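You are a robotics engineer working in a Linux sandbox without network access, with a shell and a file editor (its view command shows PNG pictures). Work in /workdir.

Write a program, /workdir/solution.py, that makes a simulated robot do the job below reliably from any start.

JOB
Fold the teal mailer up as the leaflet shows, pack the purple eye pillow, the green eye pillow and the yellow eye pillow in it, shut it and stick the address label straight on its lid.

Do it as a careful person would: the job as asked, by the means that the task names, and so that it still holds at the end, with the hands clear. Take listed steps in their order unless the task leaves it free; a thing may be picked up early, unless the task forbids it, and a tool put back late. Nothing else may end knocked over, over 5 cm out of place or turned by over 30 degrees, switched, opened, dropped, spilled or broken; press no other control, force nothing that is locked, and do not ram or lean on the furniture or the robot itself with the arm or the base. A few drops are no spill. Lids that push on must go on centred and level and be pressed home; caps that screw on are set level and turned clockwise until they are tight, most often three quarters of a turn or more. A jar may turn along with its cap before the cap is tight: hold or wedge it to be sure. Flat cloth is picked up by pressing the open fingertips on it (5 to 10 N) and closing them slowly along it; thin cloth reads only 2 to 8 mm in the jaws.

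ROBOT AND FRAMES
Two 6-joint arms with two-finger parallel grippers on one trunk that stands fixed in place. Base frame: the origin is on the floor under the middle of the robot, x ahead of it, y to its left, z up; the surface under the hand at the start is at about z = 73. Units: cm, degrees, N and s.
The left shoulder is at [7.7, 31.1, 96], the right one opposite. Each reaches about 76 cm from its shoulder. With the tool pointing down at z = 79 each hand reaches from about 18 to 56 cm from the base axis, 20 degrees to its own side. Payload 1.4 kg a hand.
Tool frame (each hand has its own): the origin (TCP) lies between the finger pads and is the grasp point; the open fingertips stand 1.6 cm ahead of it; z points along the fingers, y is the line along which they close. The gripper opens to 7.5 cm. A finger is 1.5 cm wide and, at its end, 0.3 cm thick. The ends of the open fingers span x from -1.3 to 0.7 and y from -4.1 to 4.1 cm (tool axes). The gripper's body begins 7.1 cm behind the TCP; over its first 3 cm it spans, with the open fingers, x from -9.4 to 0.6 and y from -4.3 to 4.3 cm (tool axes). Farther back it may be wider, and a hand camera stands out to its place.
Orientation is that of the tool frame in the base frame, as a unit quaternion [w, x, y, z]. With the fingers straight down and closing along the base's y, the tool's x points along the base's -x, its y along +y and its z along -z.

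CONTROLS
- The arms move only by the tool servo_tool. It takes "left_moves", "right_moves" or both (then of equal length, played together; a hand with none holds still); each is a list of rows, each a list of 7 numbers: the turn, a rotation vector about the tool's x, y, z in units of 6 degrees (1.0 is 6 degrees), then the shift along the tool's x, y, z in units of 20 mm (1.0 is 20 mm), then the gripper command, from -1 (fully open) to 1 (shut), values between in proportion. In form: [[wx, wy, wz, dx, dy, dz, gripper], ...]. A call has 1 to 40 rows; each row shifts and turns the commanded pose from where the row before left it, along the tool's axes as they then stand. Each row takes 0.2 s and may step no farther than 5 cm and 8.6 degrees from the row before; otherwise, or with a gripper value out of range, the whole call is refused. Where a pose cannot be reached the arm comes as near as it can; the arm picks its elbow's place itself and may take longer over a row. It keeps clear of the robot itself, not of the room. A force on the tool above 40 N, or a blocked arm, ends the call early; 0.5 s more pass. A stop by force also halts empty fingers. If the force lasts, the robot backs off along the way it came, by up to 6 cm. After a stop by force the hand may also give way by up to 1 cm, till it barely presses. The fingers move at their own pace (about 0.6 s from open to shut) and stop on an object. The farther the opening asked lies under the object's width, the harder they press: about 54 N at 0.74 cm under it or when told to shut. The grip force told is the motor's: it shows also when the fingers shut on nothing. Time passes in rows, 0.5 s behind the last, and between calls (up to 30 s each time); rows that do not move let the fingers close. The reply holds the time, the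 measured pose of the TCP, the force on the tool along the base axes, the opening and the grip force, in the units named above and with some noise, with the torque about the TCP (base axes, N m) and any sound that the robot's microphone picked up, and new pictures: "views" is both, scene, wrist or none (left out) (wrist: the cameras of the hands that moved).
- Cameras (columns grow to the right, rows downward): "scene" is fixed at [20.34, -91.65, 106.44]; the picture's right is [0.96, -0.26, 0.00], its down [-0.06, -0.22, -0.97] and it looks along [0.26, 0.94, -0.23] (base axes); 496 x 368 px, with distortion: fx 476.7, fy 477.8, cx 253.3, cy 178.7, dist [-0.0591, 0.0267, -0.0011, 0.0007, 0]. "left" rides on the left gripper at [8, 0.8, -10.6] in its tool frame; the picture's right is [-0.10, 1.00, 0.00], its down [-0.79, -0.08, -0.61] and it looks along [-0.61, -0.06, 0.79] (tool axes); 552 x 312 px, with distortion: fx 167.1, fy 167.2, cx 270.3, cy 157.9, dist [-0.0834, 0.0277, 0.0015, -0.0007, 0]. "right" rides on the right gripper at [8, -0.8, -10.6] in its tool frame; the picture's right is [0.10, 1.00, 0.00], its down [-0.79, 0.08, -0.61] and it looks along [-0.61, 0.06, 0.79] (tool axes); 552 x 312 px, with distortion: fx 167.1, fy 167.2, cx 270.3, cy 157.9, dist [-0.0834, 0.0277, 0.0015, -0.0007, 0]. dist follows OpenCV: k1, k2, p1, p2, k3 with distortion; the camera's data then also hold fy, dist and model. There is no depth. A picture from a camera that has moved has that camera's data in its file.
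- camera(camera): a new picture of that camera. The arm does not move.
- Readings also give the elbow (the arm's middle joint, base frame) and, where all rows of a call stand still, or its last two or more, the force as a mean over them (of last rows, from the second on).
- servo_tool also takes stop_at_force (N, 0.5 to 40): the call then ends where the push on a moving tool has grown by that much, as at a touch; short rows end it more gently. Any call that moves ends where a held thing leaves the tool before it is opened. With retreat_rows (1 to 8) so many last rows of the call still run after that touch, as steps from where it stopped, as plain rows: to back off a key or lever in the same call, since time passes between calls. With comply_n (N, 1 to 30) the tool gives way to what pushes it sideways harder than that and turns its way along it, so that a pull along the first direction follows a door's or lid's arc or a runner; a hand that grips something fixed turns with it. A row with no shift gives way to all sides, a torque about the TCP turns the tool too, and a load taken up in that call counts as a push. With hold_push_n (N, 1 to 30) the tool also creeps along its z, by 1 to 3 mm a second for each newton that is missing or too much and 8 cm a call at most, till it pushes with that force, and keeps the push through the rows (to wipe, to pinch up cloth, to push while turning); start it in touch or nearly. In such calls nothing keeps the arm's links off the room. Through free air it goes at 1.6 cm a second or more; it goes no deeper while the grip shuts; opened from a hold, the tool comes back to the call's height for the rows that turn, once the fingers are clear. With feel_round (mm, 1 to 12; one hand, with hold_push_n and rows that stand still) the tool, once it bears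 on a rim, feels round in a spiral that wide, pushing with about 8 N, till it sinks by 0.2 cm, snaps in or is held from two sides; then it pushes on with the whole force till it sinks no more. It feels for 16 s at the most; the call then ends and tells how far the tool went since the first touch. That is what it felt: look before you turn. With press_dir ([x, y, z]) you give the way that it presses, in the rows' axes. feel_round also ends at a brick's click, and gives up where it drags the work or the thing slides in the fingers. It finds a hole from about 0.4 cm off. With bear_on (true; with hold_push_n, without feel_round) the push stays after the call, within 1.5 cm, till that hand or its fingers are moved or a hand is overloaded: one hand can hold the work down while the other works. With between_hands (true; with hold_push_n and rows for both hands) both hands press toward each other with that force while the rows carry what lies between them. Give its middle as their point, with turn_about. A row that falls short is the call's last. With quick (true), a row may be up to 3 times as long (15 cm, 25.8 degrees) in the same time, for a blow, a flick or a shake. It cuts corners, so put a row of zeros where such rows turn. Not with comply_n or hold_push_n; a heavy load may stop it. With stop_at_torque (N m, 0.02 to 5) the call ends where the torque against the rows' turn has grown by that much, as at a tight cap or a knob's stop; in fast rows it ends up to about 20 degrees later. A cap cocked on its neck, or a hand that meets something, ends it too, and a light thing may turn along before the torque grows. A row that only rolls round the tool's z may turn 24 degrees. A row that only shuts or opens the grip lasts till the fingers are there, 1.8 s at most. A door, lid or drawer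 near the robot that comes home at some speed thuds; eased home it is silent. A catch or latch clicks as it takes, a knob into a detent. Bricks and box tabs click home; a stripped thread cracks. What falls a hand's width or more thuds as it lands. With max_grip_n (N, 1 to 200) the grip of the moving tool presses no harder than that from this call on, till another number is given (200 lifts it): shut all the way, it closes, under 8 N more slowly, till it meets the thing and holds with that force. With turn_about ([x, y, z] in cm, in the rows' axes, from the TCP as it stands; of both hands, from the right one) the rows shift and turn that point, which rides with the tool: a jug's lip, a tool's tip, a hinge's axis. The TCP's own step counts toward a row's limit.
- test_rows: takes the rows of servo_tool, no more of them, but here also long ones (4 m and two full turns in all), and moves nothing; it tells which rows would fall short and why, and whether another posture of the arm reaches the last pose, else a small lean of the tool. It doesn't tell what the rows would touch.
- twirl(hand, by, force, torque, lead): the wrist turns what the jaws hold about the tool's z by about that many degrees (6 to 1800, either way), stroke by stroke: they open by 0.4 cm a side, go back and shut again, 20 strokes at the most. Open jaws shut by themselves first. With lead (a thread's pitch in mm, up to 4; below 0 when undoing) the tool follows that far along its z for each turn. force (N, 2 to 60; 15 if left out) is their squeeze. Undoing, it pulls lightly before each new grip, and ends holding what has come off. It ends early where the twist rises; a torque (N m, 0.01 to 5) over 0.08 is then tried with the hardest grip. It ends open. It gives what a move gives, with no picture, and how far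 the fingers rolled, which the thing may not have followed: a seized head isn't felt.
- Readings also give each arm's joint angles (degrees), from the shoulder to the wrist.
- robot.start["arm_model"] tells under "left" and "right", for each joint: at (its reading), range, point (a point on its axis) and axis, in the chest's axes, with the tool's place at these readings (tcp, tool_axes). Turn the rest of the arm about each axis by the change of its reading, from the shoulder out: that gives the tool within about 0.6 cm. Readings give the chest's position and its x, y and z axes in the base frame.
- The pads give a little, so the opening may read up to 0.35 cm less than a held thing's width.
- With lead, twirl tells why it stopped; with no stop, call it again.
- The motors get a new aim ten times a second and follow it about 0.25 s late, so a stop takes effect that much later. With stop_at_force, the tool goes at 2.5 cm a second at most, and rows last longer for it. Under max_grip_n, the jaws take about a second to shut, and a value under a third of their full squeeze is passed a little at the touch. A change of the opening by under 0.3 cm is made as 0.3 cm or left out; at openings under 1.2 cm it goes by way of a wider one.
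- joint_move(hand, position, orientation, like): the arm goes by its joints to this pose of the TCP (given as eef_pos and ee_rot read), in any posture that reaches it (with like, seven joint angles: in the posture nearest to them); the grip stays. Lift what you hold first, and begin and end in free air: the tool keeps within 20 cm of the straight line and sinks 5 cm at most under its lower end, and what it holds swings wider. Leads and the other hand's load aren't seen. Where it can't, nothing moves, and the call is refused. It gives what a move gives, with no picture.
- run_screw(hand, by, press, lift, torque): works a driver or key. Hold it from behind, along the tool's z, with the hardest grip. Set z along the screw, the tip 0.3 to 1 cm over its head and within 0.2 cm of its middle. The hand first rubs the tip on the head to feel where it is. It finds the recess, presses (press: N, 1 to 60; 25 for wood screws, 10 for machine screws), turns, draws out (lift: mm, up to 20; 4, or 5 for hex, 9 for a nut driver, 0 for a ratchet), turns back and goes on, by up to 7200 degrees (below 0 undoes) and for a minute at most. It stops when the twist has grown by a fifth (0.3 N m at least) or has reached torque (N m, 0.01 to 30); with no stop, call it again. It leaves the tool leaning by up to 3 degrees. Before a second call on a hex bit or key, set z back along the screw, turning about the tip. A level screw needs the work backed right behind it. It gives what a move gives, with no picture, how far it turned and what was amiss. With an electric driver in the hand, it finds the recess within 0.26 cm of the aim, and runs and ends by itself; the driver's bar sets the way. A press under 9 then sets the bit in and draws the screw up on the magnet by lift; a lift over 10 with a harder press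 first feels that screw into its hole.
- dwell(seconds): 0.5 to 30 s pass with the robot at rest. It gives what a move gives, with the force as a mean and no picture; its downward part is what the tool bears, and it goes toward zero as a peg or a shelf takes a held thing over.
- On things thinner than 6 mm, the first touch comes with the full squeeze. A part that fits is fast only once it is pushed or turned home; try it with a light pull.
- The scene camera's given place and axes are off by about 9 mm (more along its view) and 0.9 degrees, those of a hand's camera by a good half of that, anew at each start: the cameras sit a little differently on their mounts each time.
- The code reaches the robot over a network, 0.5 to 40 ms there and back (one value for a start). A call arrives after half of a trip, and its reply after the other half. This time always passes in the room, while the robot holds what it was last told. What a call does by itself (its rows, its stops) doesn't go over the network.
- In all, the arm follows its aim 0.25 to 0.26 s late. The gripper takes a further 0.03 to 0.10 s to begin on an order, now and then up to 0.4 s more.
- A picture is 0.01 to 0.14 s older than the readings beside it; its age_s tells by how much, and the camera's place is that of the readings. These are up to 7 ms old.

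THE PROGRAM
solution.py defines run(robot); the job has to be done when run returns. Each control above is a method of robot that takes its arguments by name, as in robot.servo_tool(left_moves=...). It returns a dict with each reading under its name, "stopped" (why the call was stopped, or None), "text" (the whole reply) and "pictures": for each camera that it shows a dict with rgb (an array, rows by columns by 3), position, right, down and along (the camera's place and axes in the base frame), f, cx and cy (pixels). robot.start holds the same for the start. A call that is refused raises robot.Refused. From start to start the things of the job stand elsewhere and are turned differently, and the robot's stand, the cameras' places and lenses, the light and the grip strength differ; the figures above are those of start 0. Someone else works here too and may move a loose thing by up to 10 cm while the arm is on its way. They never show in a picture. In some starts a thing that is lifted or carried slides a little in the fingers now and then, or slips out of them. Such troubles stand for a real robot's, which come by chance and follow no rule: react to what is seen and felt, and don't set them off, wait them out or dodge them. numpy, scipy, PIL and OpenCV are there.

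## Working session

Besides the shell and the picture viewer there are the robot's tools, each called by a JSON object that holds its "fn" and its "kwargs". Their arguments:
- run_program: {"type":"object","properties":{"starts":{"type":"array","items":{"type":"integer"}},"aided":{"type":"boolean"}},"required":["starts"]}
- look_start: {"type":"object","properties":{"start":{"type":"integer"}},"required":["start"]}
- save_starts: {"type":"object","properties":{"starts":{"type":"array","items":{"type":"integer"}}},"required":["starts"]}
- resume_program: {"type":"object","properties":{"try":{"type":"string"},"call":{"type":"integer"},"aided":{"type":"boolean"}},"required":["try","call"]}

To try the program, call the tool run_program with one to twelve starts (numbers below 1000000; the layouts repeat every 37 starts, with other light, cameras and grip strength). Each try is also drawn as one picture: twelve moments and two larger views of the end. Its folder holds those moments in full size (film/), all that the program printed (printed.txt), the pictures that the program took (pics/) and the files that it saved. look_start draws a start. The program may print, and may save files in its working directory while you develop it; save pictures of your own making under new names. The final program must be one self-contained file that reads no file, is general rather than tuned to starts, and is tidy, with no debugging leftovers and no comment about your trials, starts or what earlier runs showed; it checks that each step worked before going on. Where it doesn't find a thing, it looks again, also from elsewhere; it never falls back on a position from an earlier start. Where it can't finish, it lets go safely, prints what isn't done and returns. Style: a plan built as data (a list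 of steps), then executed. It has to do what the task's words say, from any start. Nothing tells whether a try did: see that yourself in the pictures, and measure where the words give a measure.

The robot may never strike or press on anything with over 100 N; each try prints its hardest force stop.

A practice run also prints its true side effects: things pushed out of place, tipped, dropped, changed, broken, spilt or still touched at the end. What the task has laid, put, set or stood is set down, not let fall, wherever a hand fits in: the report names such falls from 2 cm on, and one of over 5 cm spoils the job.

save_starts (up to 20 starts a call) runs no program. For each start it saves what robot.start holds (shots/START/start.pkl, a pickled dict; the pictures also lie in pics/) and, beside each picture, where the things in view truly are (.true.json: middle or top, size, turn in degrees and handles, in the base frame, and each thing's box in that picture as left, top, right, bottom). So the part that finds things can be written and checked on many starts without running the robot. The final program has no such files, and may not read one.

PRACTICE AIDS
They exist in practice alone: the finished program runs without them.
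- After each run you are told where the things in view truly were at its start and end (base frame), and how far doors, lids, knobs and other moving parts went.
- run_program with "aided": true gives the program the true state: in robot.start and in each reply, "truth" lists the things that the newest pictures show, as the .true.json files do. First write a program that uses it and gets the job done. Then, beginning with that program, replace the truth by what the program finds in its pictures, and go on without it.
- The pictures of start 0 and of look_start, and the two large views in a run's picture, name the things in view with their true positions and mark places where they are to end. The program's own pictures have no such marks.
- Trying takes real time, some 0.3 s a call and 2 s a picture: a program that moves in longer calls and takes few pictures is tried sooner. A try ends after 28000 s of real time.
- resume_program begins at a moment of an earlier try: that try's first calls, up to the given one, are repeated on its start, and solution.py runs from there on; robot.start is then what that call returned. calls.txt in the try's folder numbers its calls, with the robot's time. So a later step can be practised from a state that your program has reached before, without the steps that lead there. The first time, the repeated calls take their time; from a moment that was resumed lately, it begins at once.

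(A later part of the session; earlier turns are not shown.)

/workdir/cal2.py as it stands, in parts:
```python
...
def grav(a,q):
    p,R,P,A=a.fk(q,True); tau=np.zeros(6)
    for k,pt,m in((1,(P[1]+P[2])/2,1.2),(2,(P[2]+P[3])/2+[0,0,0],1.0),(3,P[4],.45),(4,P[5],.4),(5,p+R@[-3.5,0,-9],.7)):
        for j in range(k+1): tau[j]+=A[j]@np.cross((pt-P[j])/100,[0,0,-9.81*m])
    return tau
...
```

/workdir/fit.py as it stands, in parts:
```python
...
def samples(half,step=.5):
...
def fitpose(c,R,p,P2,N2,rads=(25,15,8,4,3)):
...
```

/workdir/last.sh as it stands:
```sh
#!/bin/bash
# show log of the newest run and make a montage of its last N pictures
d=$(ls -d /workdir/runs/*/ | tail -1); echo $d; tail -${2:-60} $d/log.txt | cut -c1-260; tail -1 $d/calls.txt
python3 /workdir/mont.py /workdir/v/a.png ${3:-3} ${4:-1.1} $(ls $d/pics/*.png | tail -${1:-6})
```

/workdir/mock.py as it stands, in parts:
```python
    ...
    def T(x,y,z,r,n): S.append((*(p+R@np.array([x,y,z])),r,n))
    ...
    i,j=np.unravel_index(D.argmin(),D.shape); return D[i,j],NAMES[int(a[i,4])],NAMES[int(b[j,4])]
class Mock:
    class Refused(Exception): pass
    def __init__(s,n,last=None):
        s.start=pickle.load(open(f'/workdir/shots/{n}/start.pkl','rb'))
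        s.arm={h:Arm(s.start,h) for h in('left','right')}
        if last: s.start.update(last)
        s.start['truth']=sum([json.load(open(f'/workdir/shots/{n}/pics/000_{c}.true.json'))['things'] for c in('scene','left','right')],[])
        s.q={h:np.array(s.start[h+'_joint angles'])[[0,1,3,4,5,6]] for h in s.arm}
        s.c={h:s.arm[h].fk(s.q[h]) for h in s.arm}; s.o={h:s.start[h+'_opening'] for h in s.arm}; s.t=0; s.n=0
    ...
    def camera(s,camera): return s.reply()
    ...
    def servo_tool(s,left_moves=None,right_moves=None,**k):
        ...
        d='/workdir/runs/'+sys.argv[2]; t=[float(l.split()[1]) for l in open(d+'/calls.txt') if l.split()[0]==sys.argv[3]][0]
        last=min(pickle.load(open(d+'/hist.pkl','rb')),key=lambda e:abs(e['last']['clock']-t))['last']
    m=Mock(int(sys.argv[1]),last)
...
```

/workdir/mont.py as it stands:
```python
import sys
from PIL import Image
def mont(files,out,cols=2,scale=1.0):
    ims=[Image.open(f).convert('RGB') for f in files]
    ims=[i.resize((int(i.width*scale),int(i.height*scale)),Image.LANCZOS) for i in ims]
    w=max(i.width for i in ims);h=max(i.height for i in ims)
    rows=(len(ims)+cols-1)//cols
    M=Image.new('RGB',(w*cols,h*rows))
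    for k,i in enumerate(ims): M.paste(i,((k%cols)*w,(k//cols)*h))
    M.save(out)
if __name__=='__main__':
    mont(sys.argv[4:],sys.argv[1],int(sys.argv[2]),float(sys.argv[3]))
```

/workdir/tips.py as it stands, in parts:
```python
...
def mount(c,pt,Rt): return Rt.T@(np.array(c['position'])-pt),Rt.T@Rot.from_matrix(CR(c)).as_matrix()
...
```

View /workdir/shots/30/pics/000_scene.png

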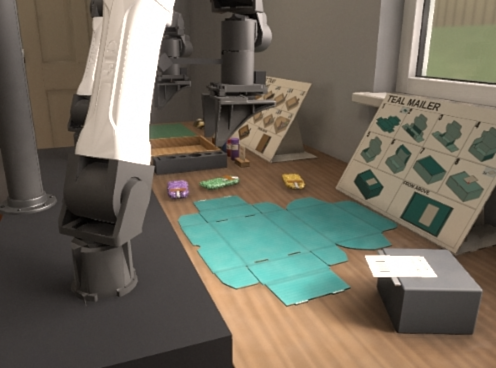

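```bash
cd /workdir; cat > core.py <<'E'
import numpy as np, cv2, pickle, time, glob, copy
from scipy.spatial.transform import Rotation as Rot
LOG=None
def log(*a):
    global LOG
    if LOG is None: LOG=open('log.txt','w')
    np.set_printoptions(precision=2,suppress=True,linewidth=220)
    print(*[round(x,2) if isinstance(x,float) else x for x in a],file=LOG,flush=True)
EX,EY,EZ=np.eye(3); O3=np.zeros(3)
HANDS=('left','right')
def A(*v): return np.array(v,float)
def rv(v): return cv2.Rodrigues(np.asarray(v,float))[0]
def logR(R): return Rot.from_matrix(R).as_rotvec()
def unit(v): v=np.asarray(v,float); return v/np.linalg.norm(v)
def rot(axis,deg): return rv(unit(axis)*np.radians(deg))
def quat(q): return Rot.from_quat([q[1],q[2],q[3],q[0]]).as_matrix()
def cross(a,b): return np.stack([a[...,1]*b[...,2]-a[...,2]*b[...,1],a[...,2]*b[...,0]-a[...,0]*b[...,2],a[...,0]*b[...,1]-a[...,1]*b[...,0]],-1)
def frame(z,x=None,y=None):
    z=unit(z)
    if x is not None: x=np.asarray(x,float); x=unit(x-z*(x@z)); y=cross(z,x)
    else: y=np.asarray(y,float); y=unit(y-z*(y@z)); x=cross(y,z)
    return np.column_stack([x,y,z])
KP=A(80,80,80,10,10,10)
J6=[0,1,3,4,5,6]
class Arm:
    def __init__(s,start,side):
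        m=start['arm_model'][side]
        s.at=np.array(m['at'])[J6]; s.ax=np.array([unit(m['axis'][i]) for i in J6]); s.pt=np.array(m['point'])[J6]+start['chest position']
        s.rng=np.array(m['range'])[J6]; s.tcp=np.array(m['tcp'])+start['chest position']
        s.R0=Rot.from_matrix(np.array(m['tool_axes']).T).as_matrix()
        s.x=np.zeros(24); s.dp=O3; s.dR=np.eye(3)
    def chain(s,q):
        R=np.eye(3);t=O3;P=[];Ax=[]
        for i in range(6):
            P.append(R@s.pt[i]+t);Ax.append(R@s.ax[i])
            r=rv(s.ax[i]*np.radians(q[i]-s.at[i])); t=t+R@(s.pt[i]-r@s.pt[i]); R=R@r
        return R@s.tcp+t,R@s.R0,np.array(P),np.array(Ax)
    def model(s,q,x):
        p,R,P,Ax=s.chain(q+x[:6]+x[18:24]*(q-A(30,40,95,40,90,0))/57); B=rv(np.radians(x[15:18]))
        R=B@R; return s.pt[0]+x[12:15]+B@(p-s.pt[0])+R@x[6:9],R@rv(np.radians(x[9:12])),P,Ax
    def true(s,q):
        p,R,P,Ax=s.model(q,s.x); return p+s.dp,s.dR@R,P,Ax
    def solve(s,p,R,q,fk=None,it=40):
        W=A(1,1,1,20,20,20)
        for _ in range(it):
            pp,RR,P,Ax=(fk or s.true)(q)
            e=np.r_[p-pp,logR(R@RR.T)]*W
            if np.abs(e).max()<0.004: break
            J=np.vstack([cross(Ax,pp-P).T,Ax.T])*W[:,None]
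            d=np.degrees(np.linalg.solve(J.T@J+.5*np.eye(6),J.T@e))
            q=np.clip(q+d*min(1,20/np.abs(d).max()),s.rng[:,0],s.rng[:,1])
        return q,np.linalg.norm(e)
    def sag(s,q,F,at,T=O3):
        p,R,P,Ax=s.chain(q); return np.degrees((cross(Ax,p+R@at-P)@F/100+Ax@T)/KP)
class W:
    """waypoint: tool point `at` at p, orientation R, opening o, pushing with F"""
    def __init__(s,p,R,o=None,at=O3,F=O3,T=O3): s.p=np.array(p,float);s.R=R;s.o=o;s.at=np.array(at,float);s.F=np.array(F,float);s.T=np.array(T,float)
    def point(s,at): return s.p+s.R@(np.asarray(at,float)-s.at)
    def but(s,d=O3,**k):
        w=copy.copy(s); w.p=w.p+d
        for a,v in k.items(): setattr(w,a,np.array(v,float) if a in 'F T p' else v)
        return w
def tip(y=0.,x=-.2): return A(x,y,1.6)
START0=pickle.load(open('/workdir/shots/0/start.pkl','rb'))
SKIP=('pictures','text','truth','arm_model')
class Bot:
    def __init__(s,robot):
        s.r=robot; s.last=robot.start
        s.arm={h:Arm(START0,h) for h in HANDS}
        s.cmd={}; s.way={}; s.qw={}; s.truth={}; s.t0=time.time(); s.rec=[]; s.mem={}; s.hist=[]; s.mount={}
        for h in HANDS: s.sync(h); s.way[h].o=7.5
        s.note(robot.start)
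        if s.last['clock']>0:
            best=None
            for f in sorted(glob.glob('/workdir/runs/*/state.pkl'))[::-1]:
                for e in pickle.load(open(f,'rb')):
                    if abs(e['last']['clock']-s.last['clock'])<.35 and all(np.abs(np.array(e['last'][h+'_eef_pos'])-s.last[h+'_eef_pos']).max()<.25 for h in HANDS): best=e
                if best: break
            if best: s.__dict__.update({k:v for k,v in best.items() if k!='last'})
            log('resumed',best is not None)
    def save(s):
        s.hist.append(copy.deepcopy(dict(last={k:v for k,v in s.last.items() if k not in SKIP},**{k:getattr(s,k) for k in('cmd','way','qw','mem','arm','mount')})))
        pickle.dump(s.hist,open('state.pkl','wb'))
    def note(s,r):
        for t in r.get('truth') or []: s.truth[t['name'].replace('teal mailer ','')]=t
    def read(s,h): return np.array(s.last[h+'_eef_pos']),quat(s.last[h+'_ee_rot'])
    def q(s,h): return s.arm[h].solve(*s.read(h),np.array(s.last[h+'_joint angles'])[J6],s.arm[h].chain)[0]
    def pose(s,h): return s.arm[h].true(s.q(h))[:2]
    def point(s,h,at): p,R=s.pose(h); return p+R@at
    def force(s,h): return np.array(s.last[h+'_ft_force'])
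    def push(s,h,at=None):
        """force at the tool point from the joints' lag"""
        a=s.arm[h]; q=s.q(h); qc=a.solve(*s.cmd[h],q,a.chain)[0]; p,R,P,Ax=a.chain(q)
        J=cross(Ax,p+R@(s.way[h].at if at is None else at)-P)/100; w=A(1,1,1,3,3,3)
        return np.linalg.lstsq(J*w[:,None],np.radians(qc-q)*KP*w,rcond=None)[0]
    def sync(s,h):
        o=s.way[h].o if h in s.way else None
        s.cmd[h]=s.read(h); s.qw[h]=s.q(h); s.way[h]=W(*s.pose(h),o)
    def rebase(s,h):
        """after the arm's model changed"""
        w=s.way[h]; p,R=s.arm[h].true(s.qw[h])[:2]; s.way[h]=w.but(p=p+R@w.at,R=R)
    def took(s,r):
        s.last=r; s.note(r)
        extra=[l for l in r['text'].split('\n') if l and not l.startswith(('left_','right_','clock','chest','left joints','right joints','stops so far'))]
        if extra or r['stopped']: log('   !!',r['stopped'],extra)
        return r
    def rows(s,way,speed,turn,hold):
        n=len(next(iter(way.values()))); out={h:[] for h in way}; cur={h:s.way[h] for h in way}; q={h:s.qw[h] for h in way}; cmd={h:s.cmd[h] for h in way}
        for i in range(n):
            k=1
            for h in way:
                a,b=cur[h],way[h][i]
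                if b.o is None: b=way[h][i]=b.but(o=a.o)
                k=max(k,np.linalg.norm(b.p-a.point(b.at))/speed*5,np.degrees(np.linalg.norm(logR(a.R.T@b.R)))/turn*5,np.linalg.norm(b.F-a.F)/4)
            k=int(np.ceil(k-1e-6))
            for j in range(1,k+1):
                step={}
                for h in way:
                    a,b=cur[h],way[h][i]; t=j/k; arm=s.arm[h]
                    R=a.R@rv(logR(a.R.T@b.R)*t); p=a.point(b.at)*(1-t)+b.p*t-R@b.at
                    q[h],e=arm.solve(p,R,q[h])
                    if e>.3: log('   UNREACHABLE',h,i,p,q[h],e); raise RuntimeError('unreachable')
                    step[h]=arm.chain(q[h]+arm.sag(q[h],a.F*(1-t),a.at,a.T*(1-t))+arm.sag(q[h],b.F*t,b.at,b.T*t))[:2]
                m=int(max(max(np.linalg.norm(step[h][0]-cmd[h][0])/4.8,np.degrees(np.linalg.norm(logR(cmd[h][1].T@step[h][1])))/8.4) for h in way))+1
                for h in way:
                    p0,R0=cmd[h]; w=logR(R0.T@step[h][1])/m
                    for l in range(m): out[h].append([*(np.degrees(w)/6),*((R0@rv(w*l)).T@(step[h][0]-p0)/m/2),float(np.clip(1-way[h][i].o/3.75,-1,1))])
                    cmd[h]=step[h]
            for h in way: cur[h]=way[h][i]
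        for h in way: out[h]+=[[0]*6+out[h][-1][6:]]*hold
        return out,cur,q,cmd
    def move(s,speed=10,turn=35,hold=0,**kw):
        way={h:kw.pop(h) for h in HANDS if h in kw}; way={h:list(w) if isinstance(w,(list,tuple)) else [w] for h,w in way.items()}
        rows,cur,q,cmd=s.rows(way,speed,turn,hold)
        for a in range(0,len(next(iter(rows.values()))),40):
            r=s.took(s.r.servo_tool(**{h+'_moves':[[float(x) for x in w] for w in rows[h][a:a+40]] for h in way},**kw))
            bad=r['stopped'] or 'out of reach' in r['text']
            if bad: break
        s.way.update(cur); s.qw.update(q); s.cmd.update(cmd)
        if bad:
            for h in (HANDS if r['stopped'] else way): s.sync(h)
        s.save()
        return not bad
    def look(s,cam):
        r=s.r.camera(camera=cam); s.note(r)
        s.rec.append(dict(cam=cam,pic=r['pictures'][cam],read={k:v for k,v in s.last.items() if k not in SKIP},truth=r.get('truth')))
        pickle.dump(s.rec,open('rec.pkl','wb'))
        return r['pictures'][cam]
    def state(s,tag='',cams=('scene',),hands=HANDS):
        s.truth={}
        for c in cams: s.look(c)
        m=s.truth.get('teal mailer',{})
        log(f'[{tag}] t={s.last["clock"]} n={len(s.rec)}',m.get('centre'),m.get('yaw'),m.get('tilt'),{''.join(w[0] for w in k.split())+('' if 'wing' not in k else 'g'):round(v['now']) for k,v in s.truth.items() if 'now' in v and abs(v['now'])>1})
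        for h in hands:
            w=s.way[h]; p,R=s.pose(h)
            log('    ',h,p+R@w.at,'err',p+R@w.at-w.p,np.degrees(logR(R@w.R.T)).round(1),'push',s.push(h).round(1),'F',s.force(h),'o',s.last[h+'_opening'],s.last[h+'_grip_force'],'q',s.q(h).round())
def mailer(truth):
    m=truth['teal mailer']; return np.array([*m['centre'][:2],73.0]),rot(EZ,m['yaw']+90)
E
cat > flat.py <<'E'
from core import *
from fit import fitpose,samples
from tips import mount,findtips,tri
H=[(-13.12,1.0),(-13.12,10.4),None,(-12.92,10.7),(-12.78,14.1),(-11.3,16.5),(-7.3,16.5),None,(-6.43,18.1),(-6.18,24.27),(-4.9,24.27),None,(-2.2,24.27),(2.2,24.27),None,(4.9,24.27),(6.18,24.27),(6.43,18.1),None,(7.3,16.53),(11.3,16.53),(12.78,14.1),(12.86,12.2),None,(14.3,11.88),(16.5,13.82),(18.7,15.04),(23.3,15.04),(25.13,9.9),None,(26.2,9.3),(30.3,9.1),(31.28,8.67),(31.88,7.6),(31.88,0)]
P2,N2=samples(H)
def cal30(b):
    """dev only: the calibration of start 30"""
    X={'right':[-0.71,-0.36,1.01,-0.6,-1.63,2.61,-0.18,0,0,-0.82,0.11,0.08,0.14,0.01,-0.48,0.06,-0.67,-0.08,-0.35,0.27,-0.69,-0.88,-0.62,0.03],'left':[0.51,0.15,0.27,1.97,-1.32,-3.03,-0.11,0.05,-0.04,-0.33,-0.15,-0.02,1.31,-0.13,-0.51,0.22,-0.75,-0.06,-0.48,0.05,-0.49,-0.67,-0.21,0.1]}
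    d=pickle.load(open('/workdir/shots/30/start.pkl','rb'))
    for h in HANDS:
        a=b.arm[h]; a.x=np.array(X[h]); a.x[:6]+=a.x[18:]*(A(30,40,95,40,90,0)-a.at)/57
        mp,mR=mount(d['pictures'][h],np.array(d[h+'_eef_pos']),quat(d[h+'_ee_rot']))
        t={'right':A(-.08,.14,2.5),'left':A(.55,.03,1.13)}[h]; b.mount[h]=(A(.6,0,1.55)-(t-mp)*7.95/7.74,mR); b.sync(h)
def locate(b,h,c,M,use=True):
    pic=b.look(h); p,R=b.pose(h); mp,mR=b.mount[h]
    Rc,pc,n,res=fitpose(pic,M.T@R@mR,M.T@(p+R@mp-c),P2,N2,(10,6,4,3))
    R2=M@Rc@mR.T; p2=c+M@pc-R2@mp; log('  locate',h,n,res,p2-p,np.degrees(logR(R2@R.T)))
    if use and n>40: a=b.arm[h]; a.dp=a.dp+p2-p; a.dR=R2@R.T@a.dR; b.rebase(h)
E
cat > solution.py <<'E'
import sys; sys.path.insert(0,'/workdir')
from flat import *
def run(robot):
    b=Bot(robot); cal30(b); c,M=A(36.7,-.6,73),rot(EZ,2.2); U,V,Z=M.T; P=lambda u,v,z=0:c+M@A(u,v,z)
    b.move(left=W([25,35,95],np.diag([-1.,1,-1]),7.5),speed=20)
    h='right'; R=rot(V,-2.3)@frame(-Z,x=-V); B=tip(-3.9)
    b.move(right=W(P(-5.9,-3,10),R,7.5,B),speed=15)
    b.move(right=W(P(-5.9,-3,2),R,7.5,B),hold=1); locate(b,h,c,M)
    for z in (1,.7,.5,.3,.1,-.1,-.3):
        b.move(right=W(P(-5.9,-3,z),R,7.5,B),hold=1); log(z,M.T@(b.point(h,B)-c),M.T@(b.point(h,tip(3.9))-c),b.push(h),b.force(h))
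    w=W(P(-5.9,-3,.3),R,7.5,tip(-3.)).but(d=-.9*U,F=-12*Z)
    b.move(right=w,hold=2); b.state('press',hands=[h]); locate(b,h,c,M,False)
    b.move(right=w.but(o=0,d=.3*U),hold=8,max_grip_n=6); b.state('pinch',('scene',h),[h])
    o=b.last['right_opening']; B=tip(-o/2-.15); p=b.point(h,B)
    for a in (10,25,45):
        b.move(right=W(p,rot(V,a)@R,0,B,-12*Z),turn=15,hold=1); b.state(f'turn {a}',('scene',h),[h])
    b.move(right=b.way[h].but(o=7.5),hold=4); b.state('open',('scene',h),[h])
    b.move(right=[b.way[h].but(F=O3),b.way[h].but(F=O3,d=8*Z+6*U)]); b.state('away',('scene',h),[h])
E
sed -i "s/a.fk(q,True)/a.fk(q,True)/" mock.py; python3 mock.py 30
```

```text
     right [27.53 -4.09 66.76] err [ 2.39  1.03 -4.32] [ 5.  -7.1  2.9] push [0.  0.1 0. ] F [0 0 0] o 7.5 0 q [ 44.  70.  72.  64.  67. -62.]
   UNREACHABLE right 1 [29.73 -5.14 77.16] [ 41.29  68.56  57.51  88.    66.52 -62.4 ] 0.57
call 15 reach {} clear 25.7 ('finger', 'wrist', 0) low -0.9 ('right', 'plate', 6)
call 16 reach {} clear 26.6 ('finger', 'wrist', 0) low -0.9 ('right', 'plate', 0)
unreachable
dry run: 16 calls 23 s
```

```bash
cd /workdir; sed -i "s/^def locate(b,h,c,M,use=True):/def locate(b,h,c,M,use=True):\n    if hasattr(b.r,'mock'): return/" flat.py
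sed -i "s/^class Mock:/class Mock:\n    mock=True/" mock.py
sed -i "s/s.r=robot; s.last=robot.start/s.r=robot; s.last=robot.start\n        if hasattr(robot,'mock'): KP[:]*=1000/" core.py
sed -i "s#'/hist.pkl'#'/state.pkl'#" mock.py
python3 mock.py 30; tail -4 /tmp/mock/log.txt
```

```text
     right [27.45 -4.05 73.19] err [-0.01 -0.04 -0.  ] [0.  0.  0.1] push [12.7 75.1 24.6] F [0 0 0] o 7.5 0 q [ 43.  71.  60.  84.  65. -61.]
   UNREACHABLE right 1 [29.64 -4.12 76.06] [ 42.34  71.48  54.02  88.    65.91 -61.46] 0.63
unreachable
dry run: 16 calls 23 s
     right [27.45 -4.05 73.19] err [-0.01 -0.04 -0.  ] [0.  0.  0.1] push [12.7 75.1 24.6] F [0 0 0] o 0.0 0 q [ 43.  71.  60.  84.  65. -61.]
[open] t=23.4 n=11 [36.7, -0.6, 73.1] -88.0 0 {}
     right [27.45 -4.05 73.19] err [-0.01 -0.04 -0.  ] [0.  0.  0.1] push [12.7 75.1 24.6] F [0 0 0] o 7.5 0 q [ 43.  71.  60.  84.  65. -61.]
   UNREACHABLE right 1 [29.64 -4.12 76.06] [ 42.34  71.48  54.02  88.    65.91 -61.46] 0.63
```

```bash
cd /workdir; sed -i "s/b.move(right=\[b.way\[h\].but(F=O3),b.way\[h\].but(F=O3,d=8\*Z+6\*U)\])/b.move(right=[b.way[h].but(F=O3),b.way[h].but(F=O3,d=1*Z-1*U),b.way[h].but(F=O3,d=10*Z-2*U,R=rot(V,20)@R)])/" solution.py; python3 mock.py 30
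```

```text
dry run: 17 calls 26 s
```

{"fn": "run_program", "kwargs": {"starts": [30], "aided": true}}

```text
start 30: the program ran to its end; ended at 27 s after 30 calls; force stops 0; side effects: none; picture: runs/015_start30/film.png
truly, at the start (base frame, cm): teal mailer middle [36.7, -0.6, 73.1], turned -88.0 degrees; eye pillow middle [27.8, 32.5, 73.9], turned 168.0 degrees; teal mailer inside top [37.1, -0.6, 73.3], turned -88.0 degrees; eye pillow middle [40.8, 34.3, 73.9], turned -74.0 degrees; eye pillow middle [60.6, 27.5, 73.9], turned 162.0 degrees; address label middle [46.6, -32.0, 80.5], turned -115.0 degrees; foam insert middle [36.7, 53.5, 75.3], turned -89.0 degrees; teal mailer front wall middle [26.8, -1.0, 73.1], turned to 0.0 degrees (shut 90.0, open 0.0); teal mailer right front ear middle [27.5, -14.5, 73.1], turned to -0.0 degrees (shut 90.0, open 0.0); gift tray middle [36.7, 72.0, 75.1], turned -90.0 degrees; teal mailer right outer wall middle [37.3, -14.7, 73.1], turned to 0.0 degrees (shut 90.0, open 0.0); teal mailer left front ear middle [26.3, 12.4, 73.1], turned to -0.0 degrees (shut 90.0, open 0.0); teal mailer right wall top middle [37.4, -18.3, 73.1], turned to 0.0 degrees (shut 90.0, open 0.0); teal mailer left outer wall middle [36.1, 13.5, 73.1], turned to 0.0 degrees (shut 90.0, open 0.0); teal mailer back wall middle [46.6, -0.2, 73.1], turned to -0.0 degrees (shut 90.0, open 0.0); teal mailer right inner wall middle [37.6, -21.8, 73.1], turned to 0.0 degrees (shut 90.0, open 0.0)
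truly, at the end (base frame, cm): teal mailer middle [37.8, -0.5, 73.2], turned -87.0 degrees; eye pillow middle [27.8, 32.5, 73.9], turned 168.0 degrees; teal mailer inside top [38.2, -0.5, 73.3], turned -87.0 degrees; eye pillow middle [40.8, 34.3, 73.9], turned -74.0 degrees; eye pillow middle [60.6, 27.5, 73.9], turned 162.0 degrees; address label middle [46.6, -32.0, 80.5], turned -115.0 degrees; teal mailer front wall middle [27.9, -1.0, 73.2], turned to 0.0 degrees (shut 90.0, open 0.0); teal mailer right front ear middle [28.7, -14.4, 73.2], turned to 0.0 degrees (shut 90.0, open 0.0); teal mailer right outer wall middle [38.5, -14.6, 73.2], turned to 0.0 degrees (shut 90.0, open 0.0); teal mailer left front ear middle [27.4, 12.5, 73.2], turned to 0.0 degrees (shut 90.0, open 0.0); teal mailer right wall top middle [38.6, -18.2, 73.2], turned to -0.0 degrees (shut 90.0, open 0.0); teal mailer left outer wall middle [37.1, 13.6, 73.2], turned to 0.0 degrees (shut 90.0, open 0.0); teal mailer right inner wall middle [38.8, -21.7, 73.2], turned to -0.0 degrees (shut 90.0, open 0.0); teal mailer back wall middle [47.7, 0.0, 73.2], turned to -0.0 degrees (shut 90.0, open 0.0); teal mailer right back ear middle [48.2, -13.5, 73.2], turned to 0.0 degrees (shut 90.0, open 0.0); teal mailer left wall top middle [36.9, 17.2, 73.2], turned to 0.0 degrees (shut 90.0, open 0.0)
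truly, parts that move: teal mailer front wall turns from 90 (shut) to 0 (open) degrees: 0 at the start, 0 to 0 on the way, 0 at the end; teal mailer right front ear turns from 90 (shut) to 0 (open) degrees: -0 at the start, -0 to -0 on the way, 0 at the end; teal mailer right outer wall turns from 90 (shut) to 0 (open) degrees: 0 at the start, 0 to 0 on the way, 0 at the end; teal mailer left front ear turns from 90 (shut) to 0 (open) degrees: -0 at the start, -0 to -0 on the way, 0 at the end; teal mailer right wall top turns from 90 (shut) to 0 (open) degrees: 0 at the start, 0 to 0 on the way, -0 at the end; teal mailer left outer wall turns from 90 (shut) to 0 (open) degrees: 0 at the start, 0 to 0 on the way, 0 at the end; teal mailer back wall turns from 90 (shut) to 0 (open) degrees: -0 at the start, -0.1 to -0 on the way, -0 at the end; teal mailer right inner wall turns from 90 (shut) to 0 (open) degrees: 0 at the start, 0 to 0 on the way, -0 at the end
```

```bash
cd /workdir; ./last.sh 12 60 4 0.9
```

```text
/workdir/runs/015_start30/
1 [-5.84 -2.96  1.16] [-13.64  -2.94   0.85] [ 220.68  -14.21 -841.25] [ 0.6 -0.1  0.2]
0.7 [-5.84 -2.96  0.81] [-13.64  -2.95   0.51] [ 119.77  -22.74 -545.58] [-0.2 -1.1  0.8]
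0.5 [-5.83 -2.95  0.64] [-13.63  -2.94   0.34] [ 163.51  -18.85 -716.71] [ 0.3 -0.1  1.2]
0.3 [-5.82 -2.9   0.44] [-13.62  -2.89   0.15] [ 162.07  -75.87 -669.41] [-1.1 -0.3  0.4]
0.1 [-5.75 -2.98  0.25] [-13.55  -2.95  -0.05] [  -9.21   41.48 -628.9 ] [-0.6  0.6  0.7]
-0.1 [-5.82 -2.91  0.19] [-13.61  -2.9   -0.11] [  482.46   -31.66 -1650.95] [-0.8 -1.2  2.9]
-0.3 [-5.84 -2.89  0.18] [-13.63  -2.88  -0.12] [  942.57   -22.62 -2884.57] [ 1.  -0.5  4.1]
[press] t=14.5 n=1 [36.7, -0.6, 73.1] -88.0 0 {}
     right [30.05 -3.81 73.2 ] err [ 0.03  0.05 -0.1 ] [-0.   0.2 -0.1] push [-216.8  -53.4  671.9] F [-0.2  0.8 -0.5] o 7.5 0.0 q [ 57.  38. 111.  29.  93. -38.]
[pinch] t=16.9 n=3 [37.6, -0.5, 73.2] -87.0 0 {}
     right [30.02 -3.95 73.2 ] err [-0.3 -0.1 -0.1] [-0.   0.6 -0. ] push [457.7  -9.9 111.6] F [-0.3  1.1 -0.6] o 4.23 0.2 q [ 57.  38. 111.  29.  93. -39.]
[turn 10] t=19.0 n=5 [37.8, -0.5, 73.2] -87.0 0 {}
     right [29.17 -3.78 73.3 ] err [-0.12  0.2   0.13] [ 0.1 -0.1  0.3] push [ 391.1 -314.9 -833.6] F [ 0.4  2.  -1.7] o 0.94 0.1 q [ 54.  41. 103.  40.  86. -42.]
[turn 25] t=20.8 n=7 [37.8, -0.5, 73.2] -87.0 0 {}
     right [29.26 -3.94 73.32] err [-0.03  0.04  0.14] [-0.1 -0.3 -0.1] push [  11.6  -95.8 -648.9] F [-1.6 -0.5  1. ] o 0.0 43.4 q [ 48.  51.  87.  57.  76. -49.]
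[turn 45] t=22.9 n=9 [37.8, -0.5, 73.2] -87.0 0 {}
     right [29.28 -4.   73.29] err [-0.   -0.02  0.11] [-0.1 -0.5  0.4] push [-157.8  -10.1 -345.2] F [-1.1  0.8  0.2] o 0.0 43.6 q [ 43.  69.  59.  86.  66. -61.]
[open] t=24.9 n=11 [37.8, -0.5, 73.2] -87.0 0 {}
     right [28.59 -3.96 74.04] err [-0.69  0.02  0.87] [-0.2  1.7 -0.7] push [  642.3  -459.  -2055.1] F [-0.3  1.7  2.7] o 7.41 0.1 q [ 43.  69.  59.  88.  64. -61.]
[away] t=27.3 n=13 [37.8, -0.5, 73.2] -87.0 0 {}
     right [27.27 -4.02 83.06] err [-0.02  0.04 -0.12] [-0.3  0.4  0.1] push [ 83.8  -3.  511.2] F [ 1.   0.6 -0.7] o 7.43 0.1 q [ 52.  35.  90.  67.  78. -45.]
30 27.3 s camera
```

View /workdir/v/a.png

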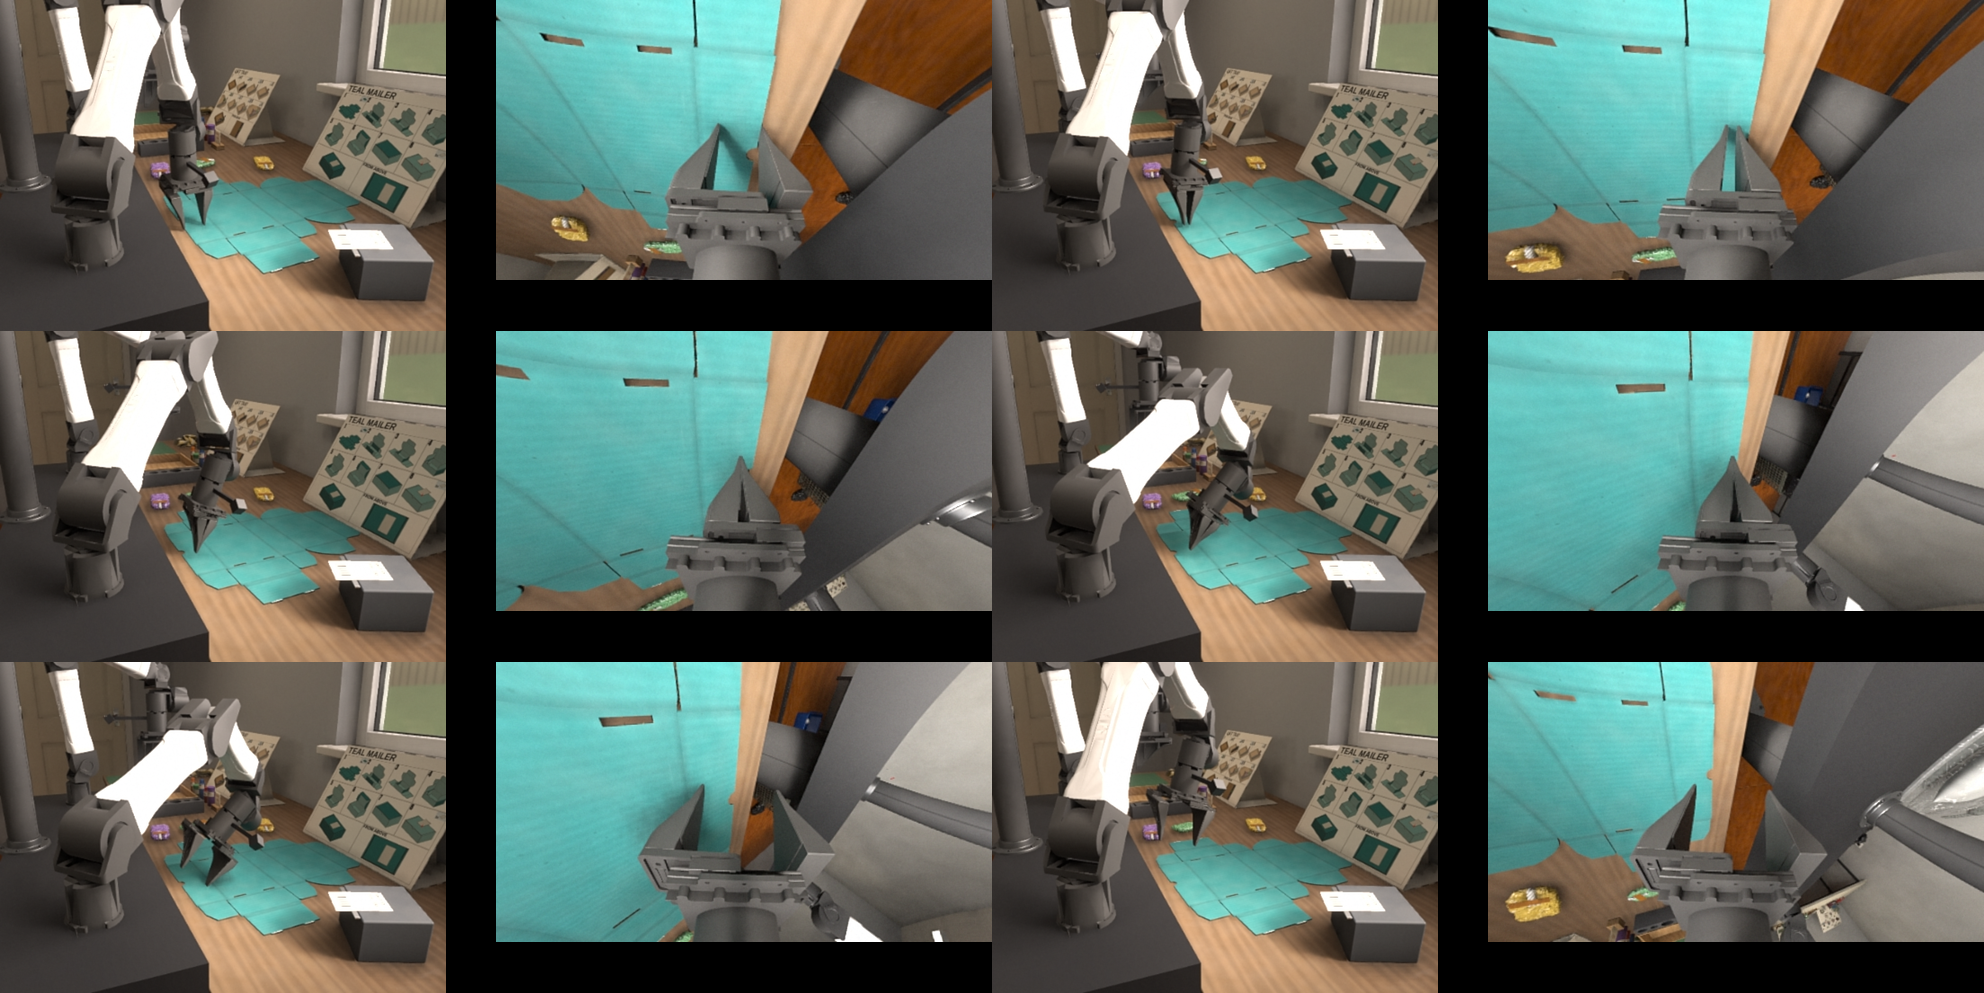

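```bash
cd /workdir; sed -i "s/hasattr(b.r,'mock')/type(b.r).__name__=='Mock'/" flat.py; sed -i "s/hasattr(robot,'mock')/type(robot).__name__=='Mock'/" core.py; python3 mock.py 30
```

```text
dry run: 17 calls 26 s
```

{"fn": "run_program", "kwargs": {"starts": [30], "aided": true}}

```text
start 30: the program ran to its end; ended at 26 s after 32 calls; force stops 0; side effects: none; picture: runs/016_start30/film.png
truly, at the start (base frame, cm): teal mailer middle [36.7, -0.6, 73.1], turned -88.0 degrees; eye pillow middle [27.8, 32.5, 73.9], turned 168.0 degrees; teal mailer inside top [37.1, -0.6, 73.3], turned -88.0 degrees; eye pillow middle [40.8, 34.3, 73.9], turned -74.0 degrees; eye pillow middle [60.6, 27.5, 73.9], turned 162.0 degrees; address label middle [46.6, -32.0, 80.5], turned -115.0 degrees; foam insert middle [36.7, 53.5, 75.3], turned -89.0 degrees; teal mailer front wall middle [26.8, -1.0, 73.1], turned to 0.0 degrees (shut 90.0, open 0.0); teal mailer right front ear middle [27.5, -14.5, 73.1], turned to -0.0 degrees (shut 90.0, open 0.0); gift tray middle [36.7, 72.0, 75.1], turned -90.0 degrees; teal mailer right outer wall middle [37.3, -14.7, 73.1], turned to 0.0 degrees (shut 90.0, open 0.0); teal mailer left front ear middle [26.3, 12.4, 73.1], turned to -0.0 degrees (shut 90.0, open 0.0); teal mailer right wall top middle [37.4, -18.3, 73.1], turned to 0.0 degrees (shut 90.0, open 0.0); teal mailer left outer wall middle [36.1, 13.5, 73.1], turned to 0.0 degrees (shut 90.0, open 0.0); teal mailer back wall middle [46.6, -0.2, 73.1], turned to -0.0 degrees (shut 90.0, open 0.0); teal mailer right inner wall middle [37.6, -21.8, 73.1], turned to 0.0 degrees (shut 90.0, open 0.0)
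truly, at the end (base frame, cm): teal mailer middle [36.3, -0.6, 73.2], turned -88.0 degrees; eye pillow middle [27.8, 32.5, 73.9], turned 168.0 degrees; teal mailer inside top [36.7, -0.6, 73.3], turned -88.0 degrees; eye pillow middle [40.8, 34.3, 73.9], turned -74.0 degrees; eye pillow middle [60.6, 27.5, 73.9], turned 162.0 degrees; address label middle [46.6, -32.0, 80.5], turned -115.0 degrees; teal mailer front wall middle [26.4, -1.0, 73.4], turned to 5.2 degrees (shut 90.0, open 0.0); teal mailer right front ear middle [27.1, -14.5, 73.4], turned to 0.0 degrees (shut 90.0, open 0.0); teal mailer right outer wall middle [36.8, -14.7, 73.2], turned to 0.1 degrees (shut 90.0, open 0.0); teal mailer left front ear middle [26.1, 12.5, 73.4], turned to 0.0 degrees (shut 90.0, open 0.0); teal mailer right wall top middle [37.0, -18.3, 73.2], turned to -0.0 degrees (shut 90.0, open 0.0); teal mailer left outer wall middle [35.8, 13.5, 73.2], turned to 0.0 degrees (shut 90.0, open 0.0); teal mailer back wall middle [46.2, -0.3, 73.2], turned to -0.0 degrees (shut 90.0, open 0.0); teal mailer right inner wall middle [37.1, -21.8, 73.2], turned to -0.0 degrees (shut 90.0, open 0.0); teal mailer right back ear middle [46.6, -13.8, 73.2], turned to 0.0 degrees (shut 90.0, open 0.0); teal mailer left wall top middle [35.7, 17.0, 73.2], turned to -0.0 degrees (shut 90.0, open 0.0)
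truly, parts that move: teal mailer front wall turns from 90 (shut) to 0 (open) degrees: 0 at the start, 0 to 22.1 on the way, 5.2 at the end; teal mailer right front ear turns from 90 (shut) to 0 (open) degrees: -0 at the start, -0 to -0 on the way, 0 at the end; teal mailer right outer wall turns from 90 (shut) to 0 (open) degrees: 0 at the start, 0 to 0.1 on the way, 0.1 at the end; teal mailer left front ear turns from 90 (shut) to 0 (open) degrees: -0 at the start, -0 to -0 on the way, 0 at the end; teal mailer right wall top turns from 90 (shut) to 0 (open) degrees: 0 at the start, 0 to 0 on the way, -0 at the end; teal mailer left outer wall turns from 90 (shut) to 0 (open) degrees: 0 at the start, 0 to 0 on the way, 0 at the end; teal mailer back wall turns from 90 (shut) to 0 (open) degrees: -0 at the start, -0 to -0 on the way, -0 at the end; teal mailer right inner wall turns from 90 (shut) to 0 (open) degrees: 0 at the start, 0 to 0 on the way, -0 at the end
```

```bash
cd /workdir; ./last.sh 12 60 4 0.7
```

```text
/workdir/runs/016_start30/
  locate right 86 0.07 [ 0.14 -0.16  0.37] [-1.07  0.36  0.27]
1 [-5.84 -2.95  1.13] [-13.63  -2.93   0.8 ] [ 0.16 -0.01 -0.69] [-0.4 -0.1 -0.1]
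0.7 [-5.79 -2.91  0.86] [-13.59  -2.9    0.53] [ 0.15 -0.04 -0.82] [-0.1 -0.5  0.4]
0.5 [-5.81 -2.99  0.69] [-13.6   -2.97   0.35] [ 0.18  0.06 -0.99] [0.1 0.  1.2]
0.3 [-5.82 -2.97  0.65] [-13.62  -2.96   0.31] [ 0.6   0.07 -2.07] [-0.5  0.   3. ]
0.1 [-5.82 -2.96  0.64] [-13.62  -2.95   0.3 ] [ 1.03  0.12 -3.29] [-0.2  0.5  3.2]
-0.1 [-5.82 -2.95  0.62] [-13.62  -2.94   0.28] [ 1.45  0.17 -4.47] [-0.7 -1.   4.5]
-0.3 [-5.84 -2.94  0.59] [-13.64  -2.93   0.27] [ 1.9   0.2  -5.65] [-0.7 -1.   5.5]
[press] t=14.6 n=2 [36.7, -0.6, 73.1] -88.0 0 {}
     right [29.87 -3.77 73.4 ] err [-0.15  0.09  0.1 ] [ 0.4  1.  -0. ] push [  0.5  -0.1 -12.9] F [ 3.1  0.8 12.7] o 7.45 0.0 q [ 57.  37. 112.  27.  92. -38.]
  locate right 82 0.06 [ 0.15 -0.07  0.  ] [ 0.2  -0.39 -0.05]
[pinch] t=16.9 n=5 [36.5, -0.6, 73.2] -88.0 0 {}
     right [29.76 -3.84 73.31] err [-0.56  0.01  0.01] [ 0.3  1.5 -0. ] push [  1.1  -0.2 -13.1] F [ 0.7  0.8 12.5] o 6.21 6.7 q [ 57.  37. 112.  28.  92. -38.]
[turn 10] t=18.5 n=7 [36.5, -0.6, 73.1] -88.0 0 {'fw': 8}
     right [30.06 -3.86 73.27] err [ 0.05 -0.03 -0.04] [-0.4 -0.6 -0.1] push [ -0.1   0.  -11.8] F [-0.1 -0.6 11.3] o 6.23 7.1 q [ 54.  41. 104.  37.  86. -41.]
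[turn 25] t=20.2 n=9 [36.5, -0.6, 73.1] -88.0 0 {'fw': 22}
     right [30.14 -3.89 73.28] err [ 0.12 -0.06 -0.03] [-0.4 -1.1 -0.1] push [ -0.1   0.1 -11.9] F [-1.7 -0.3 10.7] o 6.21 6.0 q [ 49.  49.  90.  55.  76. -48.]
   !! stopped in row 5 (right hand): the held thing left the tool; the commanded pose is now the measured one ['stopped in row 5 (right hand): the held thing left the tool; the commanded pose is now the measured one']
[turn 45] t=22.3 n=11 [36.3, -0.6, 73.2] -88.0 0 {'fw': 5}
     right [28.22 -4.38 76.23] err [0. 0. 0.] [0. 0. 0.] push [0. 0. 0.] F [-2.  -2.2  0.5] o 4.12 0.1 q [ 45.  60.  73.  73.  69. -56.]
[open] t=24.0 n=13 [36.3, -0.6, 73.2] -88.0 0 {'fw': 5}
     right [27.41 -4.2  77.05] err [-0.82  0.17  0.81] [-0.2  2.  -1.2] push [ 1.1 -0.8 -2.2] F [-0.7  0.5  2.7] o 7.47 0.1 q [ 45.  60.  73.  75.  67. -55.]
[away] t=26.0 n=15 [36.3, -0.6, 73.2] -88.0 0 {'fw': 5}
     right [26.56 -4.23 85.75] err [ 0.33  0.23 -0.48] [ 1.4 -1.  -0.1] push [-0.4 -0.3  2.3] F [ 0.9  0.9 -0.3] o 7.5 0.1 q [ 51.  33.  92.  64.  78. -46.]
32 26.0 s camera
```

View /workdir/v/a.png

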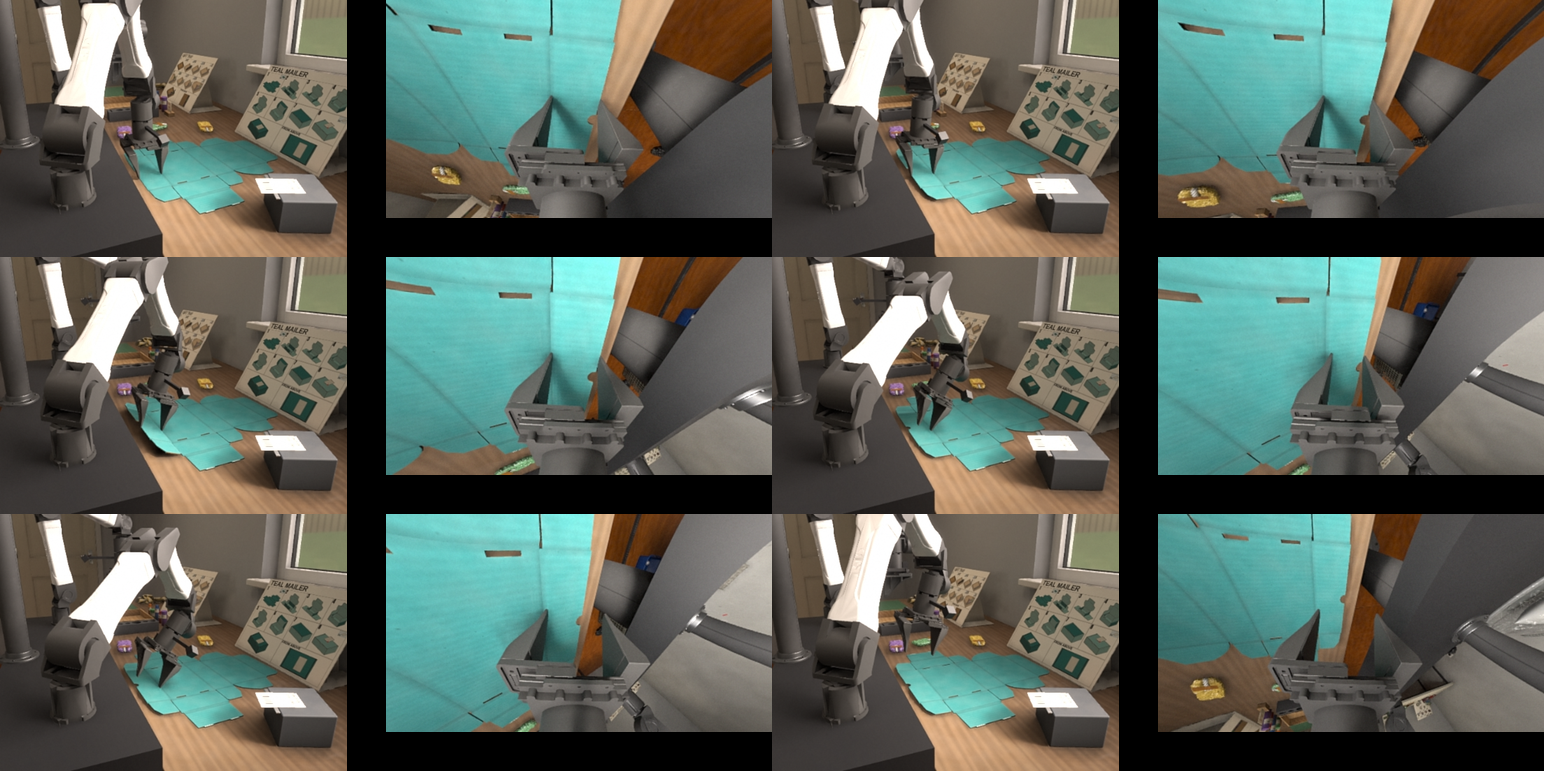

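```bash
cd /workdir; cat > solution.py <<'E'
import sys; sys.path.insert(0,'/workdir')
from flat import *
def run(robot):
    b=Bot(robot); h='right'; b.arm[h].dp=O3; b.arm[h].dR=np.eye(3); b.sync(h)
    for cyc,(back,turn) in enumerate(((.7,42),(.7,0),(.7,0))):
        b.state('before',hands=[]); c,M=mailer(b.truth); U,V,Z=M.T; P=lambda u,v,z=0:c+M@A(u,v,z)
        a0=b.truth['front wall']['now']
        R=rot(V,-2.3)@frame(-Z,x=-V); B=tip(-3.9); gap=7.5-back-6.47*np.cos(np.radians(a0)); u=-6.65+back+.15
        b.move(right=[W(P(u,-3,9),R,7.5,B),W(P(u,-3,.5),R,7.5,B)])
        w=W(P(u,-3,.25),R,7.5,B,F=-16*Z)
        b.move(right=w,hold=2); b.state('press',(),[h])
        if turn:
            b.move(right=w.but(o=0,d=gap/2*U),hold=6,max_grip_n=8); b.state('pinch',('scene',),[h])
            o=b.last['right_opening']; B=tip(-o/2-.15); p=b.point(h,B)
            for a in (10,20,30,turn):
                ok=b.move(right=W(p,rot(V,a)@R,0,B,-16*Z),turn=15,hold=1); b.state(f'turn {a}',('scene',),[h])
                if not ok: break
            o=b.last['right_opening']
            b.move(right=W(p,b.way[h].R,7.5,tip(-3.9),-3*Z),hold=4); b.state('open',('scene',h),[h])
            b.move(right=[W(p+Z+U,b.way[h].R,7.5,tip(-3.9)),W(p+9*Z+U,rot(V,20)@R,7.5,tip(-3.9))])
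        else:
            for o in (6.5,5.5,4.5,3.5,2.5,1.5):
                b.move(right=W(w.p,R,o,tip(-o/2-.15),-16*Z),hold=2,max_grip_n=10); b.state(f'close {o}',('scene',),[h])
            b.look(h)
            b.move(right=b.way[h].but(F=O3,o=3),hold=3); b.move(right=b.way[h].but(d=9*Z)); b.state('away'); break
E
python3 mock.py 30 016_start30 32
```

```text
dry run: 19 calls 29 s
```

{"fn": "resume_program", "kwargs": {"try": "016_start30", "call": 32, "aided": true}}

```text
start 30: the program ran to its end; ended at 57 s after 36 calls; force stops 0; side effects: none; picture: runs/017_start30/film.png
truly, at the start (base frame, cm): teal mailer middle [36.7, -0.6, 73.1], turned -88.0 degrees; eye pillow middle [27.8, 32.5, 73.9], turned 168.0 degrees; teal mailer inside top [37.1, -0.6, 73.3], turned -88.0 degrees; eye pillow middle [40.8, 34.3, 73.9], turned -74.0 degrees; eye pillow middle [60.6, 27.5, 73.9], turned 162.0 degrees; address label middle [46.6, -32.0, 80.5], turned -115.0 degrees; foam insert middle [36.7, 53.5, 75.3], turned -89.0 degrees; teal mailer front wall middle [26.8, -1.0, 73.1], turned to 0.0 degrees (shut 90.0, open 0.0); teal mailer right front ear middle [27.5, -14.5, 73.1], turned to -0.0 degrees (shut 90.0, open 0.0); gift tray middle [36.7, 72.0, 75.1], turned -90.0 degrees; teal mailer right outer wall middle [37.3, -14.7, 73.1], turned to 0.0 degrees (shut 90.0, open 0.0); teal mailer left front ear middle [26.3, 12.4, 73.1], turned to -0.0 degrees (shut 90.0, open 0.0); teal mailer right wall top middle [37.4, -18.3, 73.1], turned to 0.0 degrees (shut 90.0, open 0.0); teal mailer left outer wall middle [36.1, 13.5, 73.1], turned to 0.0 degrees (shut 90.0, open 0.0); teal mailer back wall middle [46.6, -0.2, 73.1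], turned to -0.0 degrees (shut 90.0, open 0.0); teal mailer right inner wall middle [37.6, -21.8, 73.1], turned to 0.0 degrees (shut 90.0, open 0.0)
truly, at the end (base frame, cm): teal mailer middle [37.8, -0.7, 73.2], turned -88.0 degrees; eye pillow middle [27.8, 32.5, 73.9], turned 168.0 degrees; teal mailer inside top [38.2, -0.7, 73.3], turned -88.0 degrees; eye pillow middle [40.8, 34.3, 73.9], turned -74.0 degrees; eye pillow middle [60.6, 27.5, 73.9], turned 162.0 degrees; address label middle [46.6, -32.0, 80.5], turned -115.0 degrees; teal mailer front wall middle [28.1, -1.1, 74.2], turned to 18.5 degrees (shut 90.0, open 0.0); teal mailer right front ear middle [28.8, -14.6, 74.1], turned to -0.1 degrees (shut 90.0, open 0.0); teal mailer right outer wall middle [38.4, -14.8, 73.2], turned to 0.0 degrees (shut 90.0, open 0.0); teal mailer left front ear middle [27.7, 12.4, 74.1], turned to -0.1 degrees (shut 90.0, open 0.0); teal mailer right wall top middle [38.5, -18.4, 73.2], turned to 0.0 degrees (shut 90.0, open 0.0); teal mailer right inner wall middle [38.7, -21.9, 73.2], turned to 0.0 degrees (shut 90.0, open 0.0); teal mailer left outer wall middle [37.3, 13.4, 73.2], turned to 0.0 degrees (shut 90.0, open 0.0); teal mailer back wall middle [47.7, -0.3, 73.2], turned to 0.1 degrees (shut 90.0, open 0.0); teal mailer right back ear middle [48.1, -13.8, 73.2], turned to 0.0 degrees (shut 90.0, open 0.0); teal mailer left wall top middle [37.1, 16.9, 73.2], turned to -0.0 degrees (shut 90.0, open 0.0)
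truly, parts that move: teal mailer front wall turns from 90 (shut) to 0 (open) degrees: 0 at the start, 0 to 44.7 on the way, 18.5 at the end; teal mailer right front ear turns from 90 (shut) to 0 (open) degrees: -0 at the start, -0.1 to -0 on the way, -0.1 at the end; teal mailer right outer wall turns from 90 (shut) to 0 (open) degrees: 0 at the start, 0 to 0.1 on the way, 0 at the end; teal mailer left front ear turns from 90 (shut) to 0 (open) degrees: -0 at the start, -0.1 to -0 on the way, -0.1 at the end; teal mailer right wall top turns from 90 (shut) to 0 (open) degrees: 0 at the start, 0 to 0 on the way, 0 at the end; teal mailer left outer wall turns from 90 (shut) to 0 (open) degrees: 0 at the start, 0 to 0.1 on the way, 0 at the end; teal mailer back wall turns from 90 (shut) to 0 (open) degrees: -0 at the start, -0.1 to 0.1 on the way, 0.1 at the end; teal mailer right inner wall turns from 90 (shut) to 0 (open) degrees: 0 at the start, 0 to 0 on the way, 0 at the end
```

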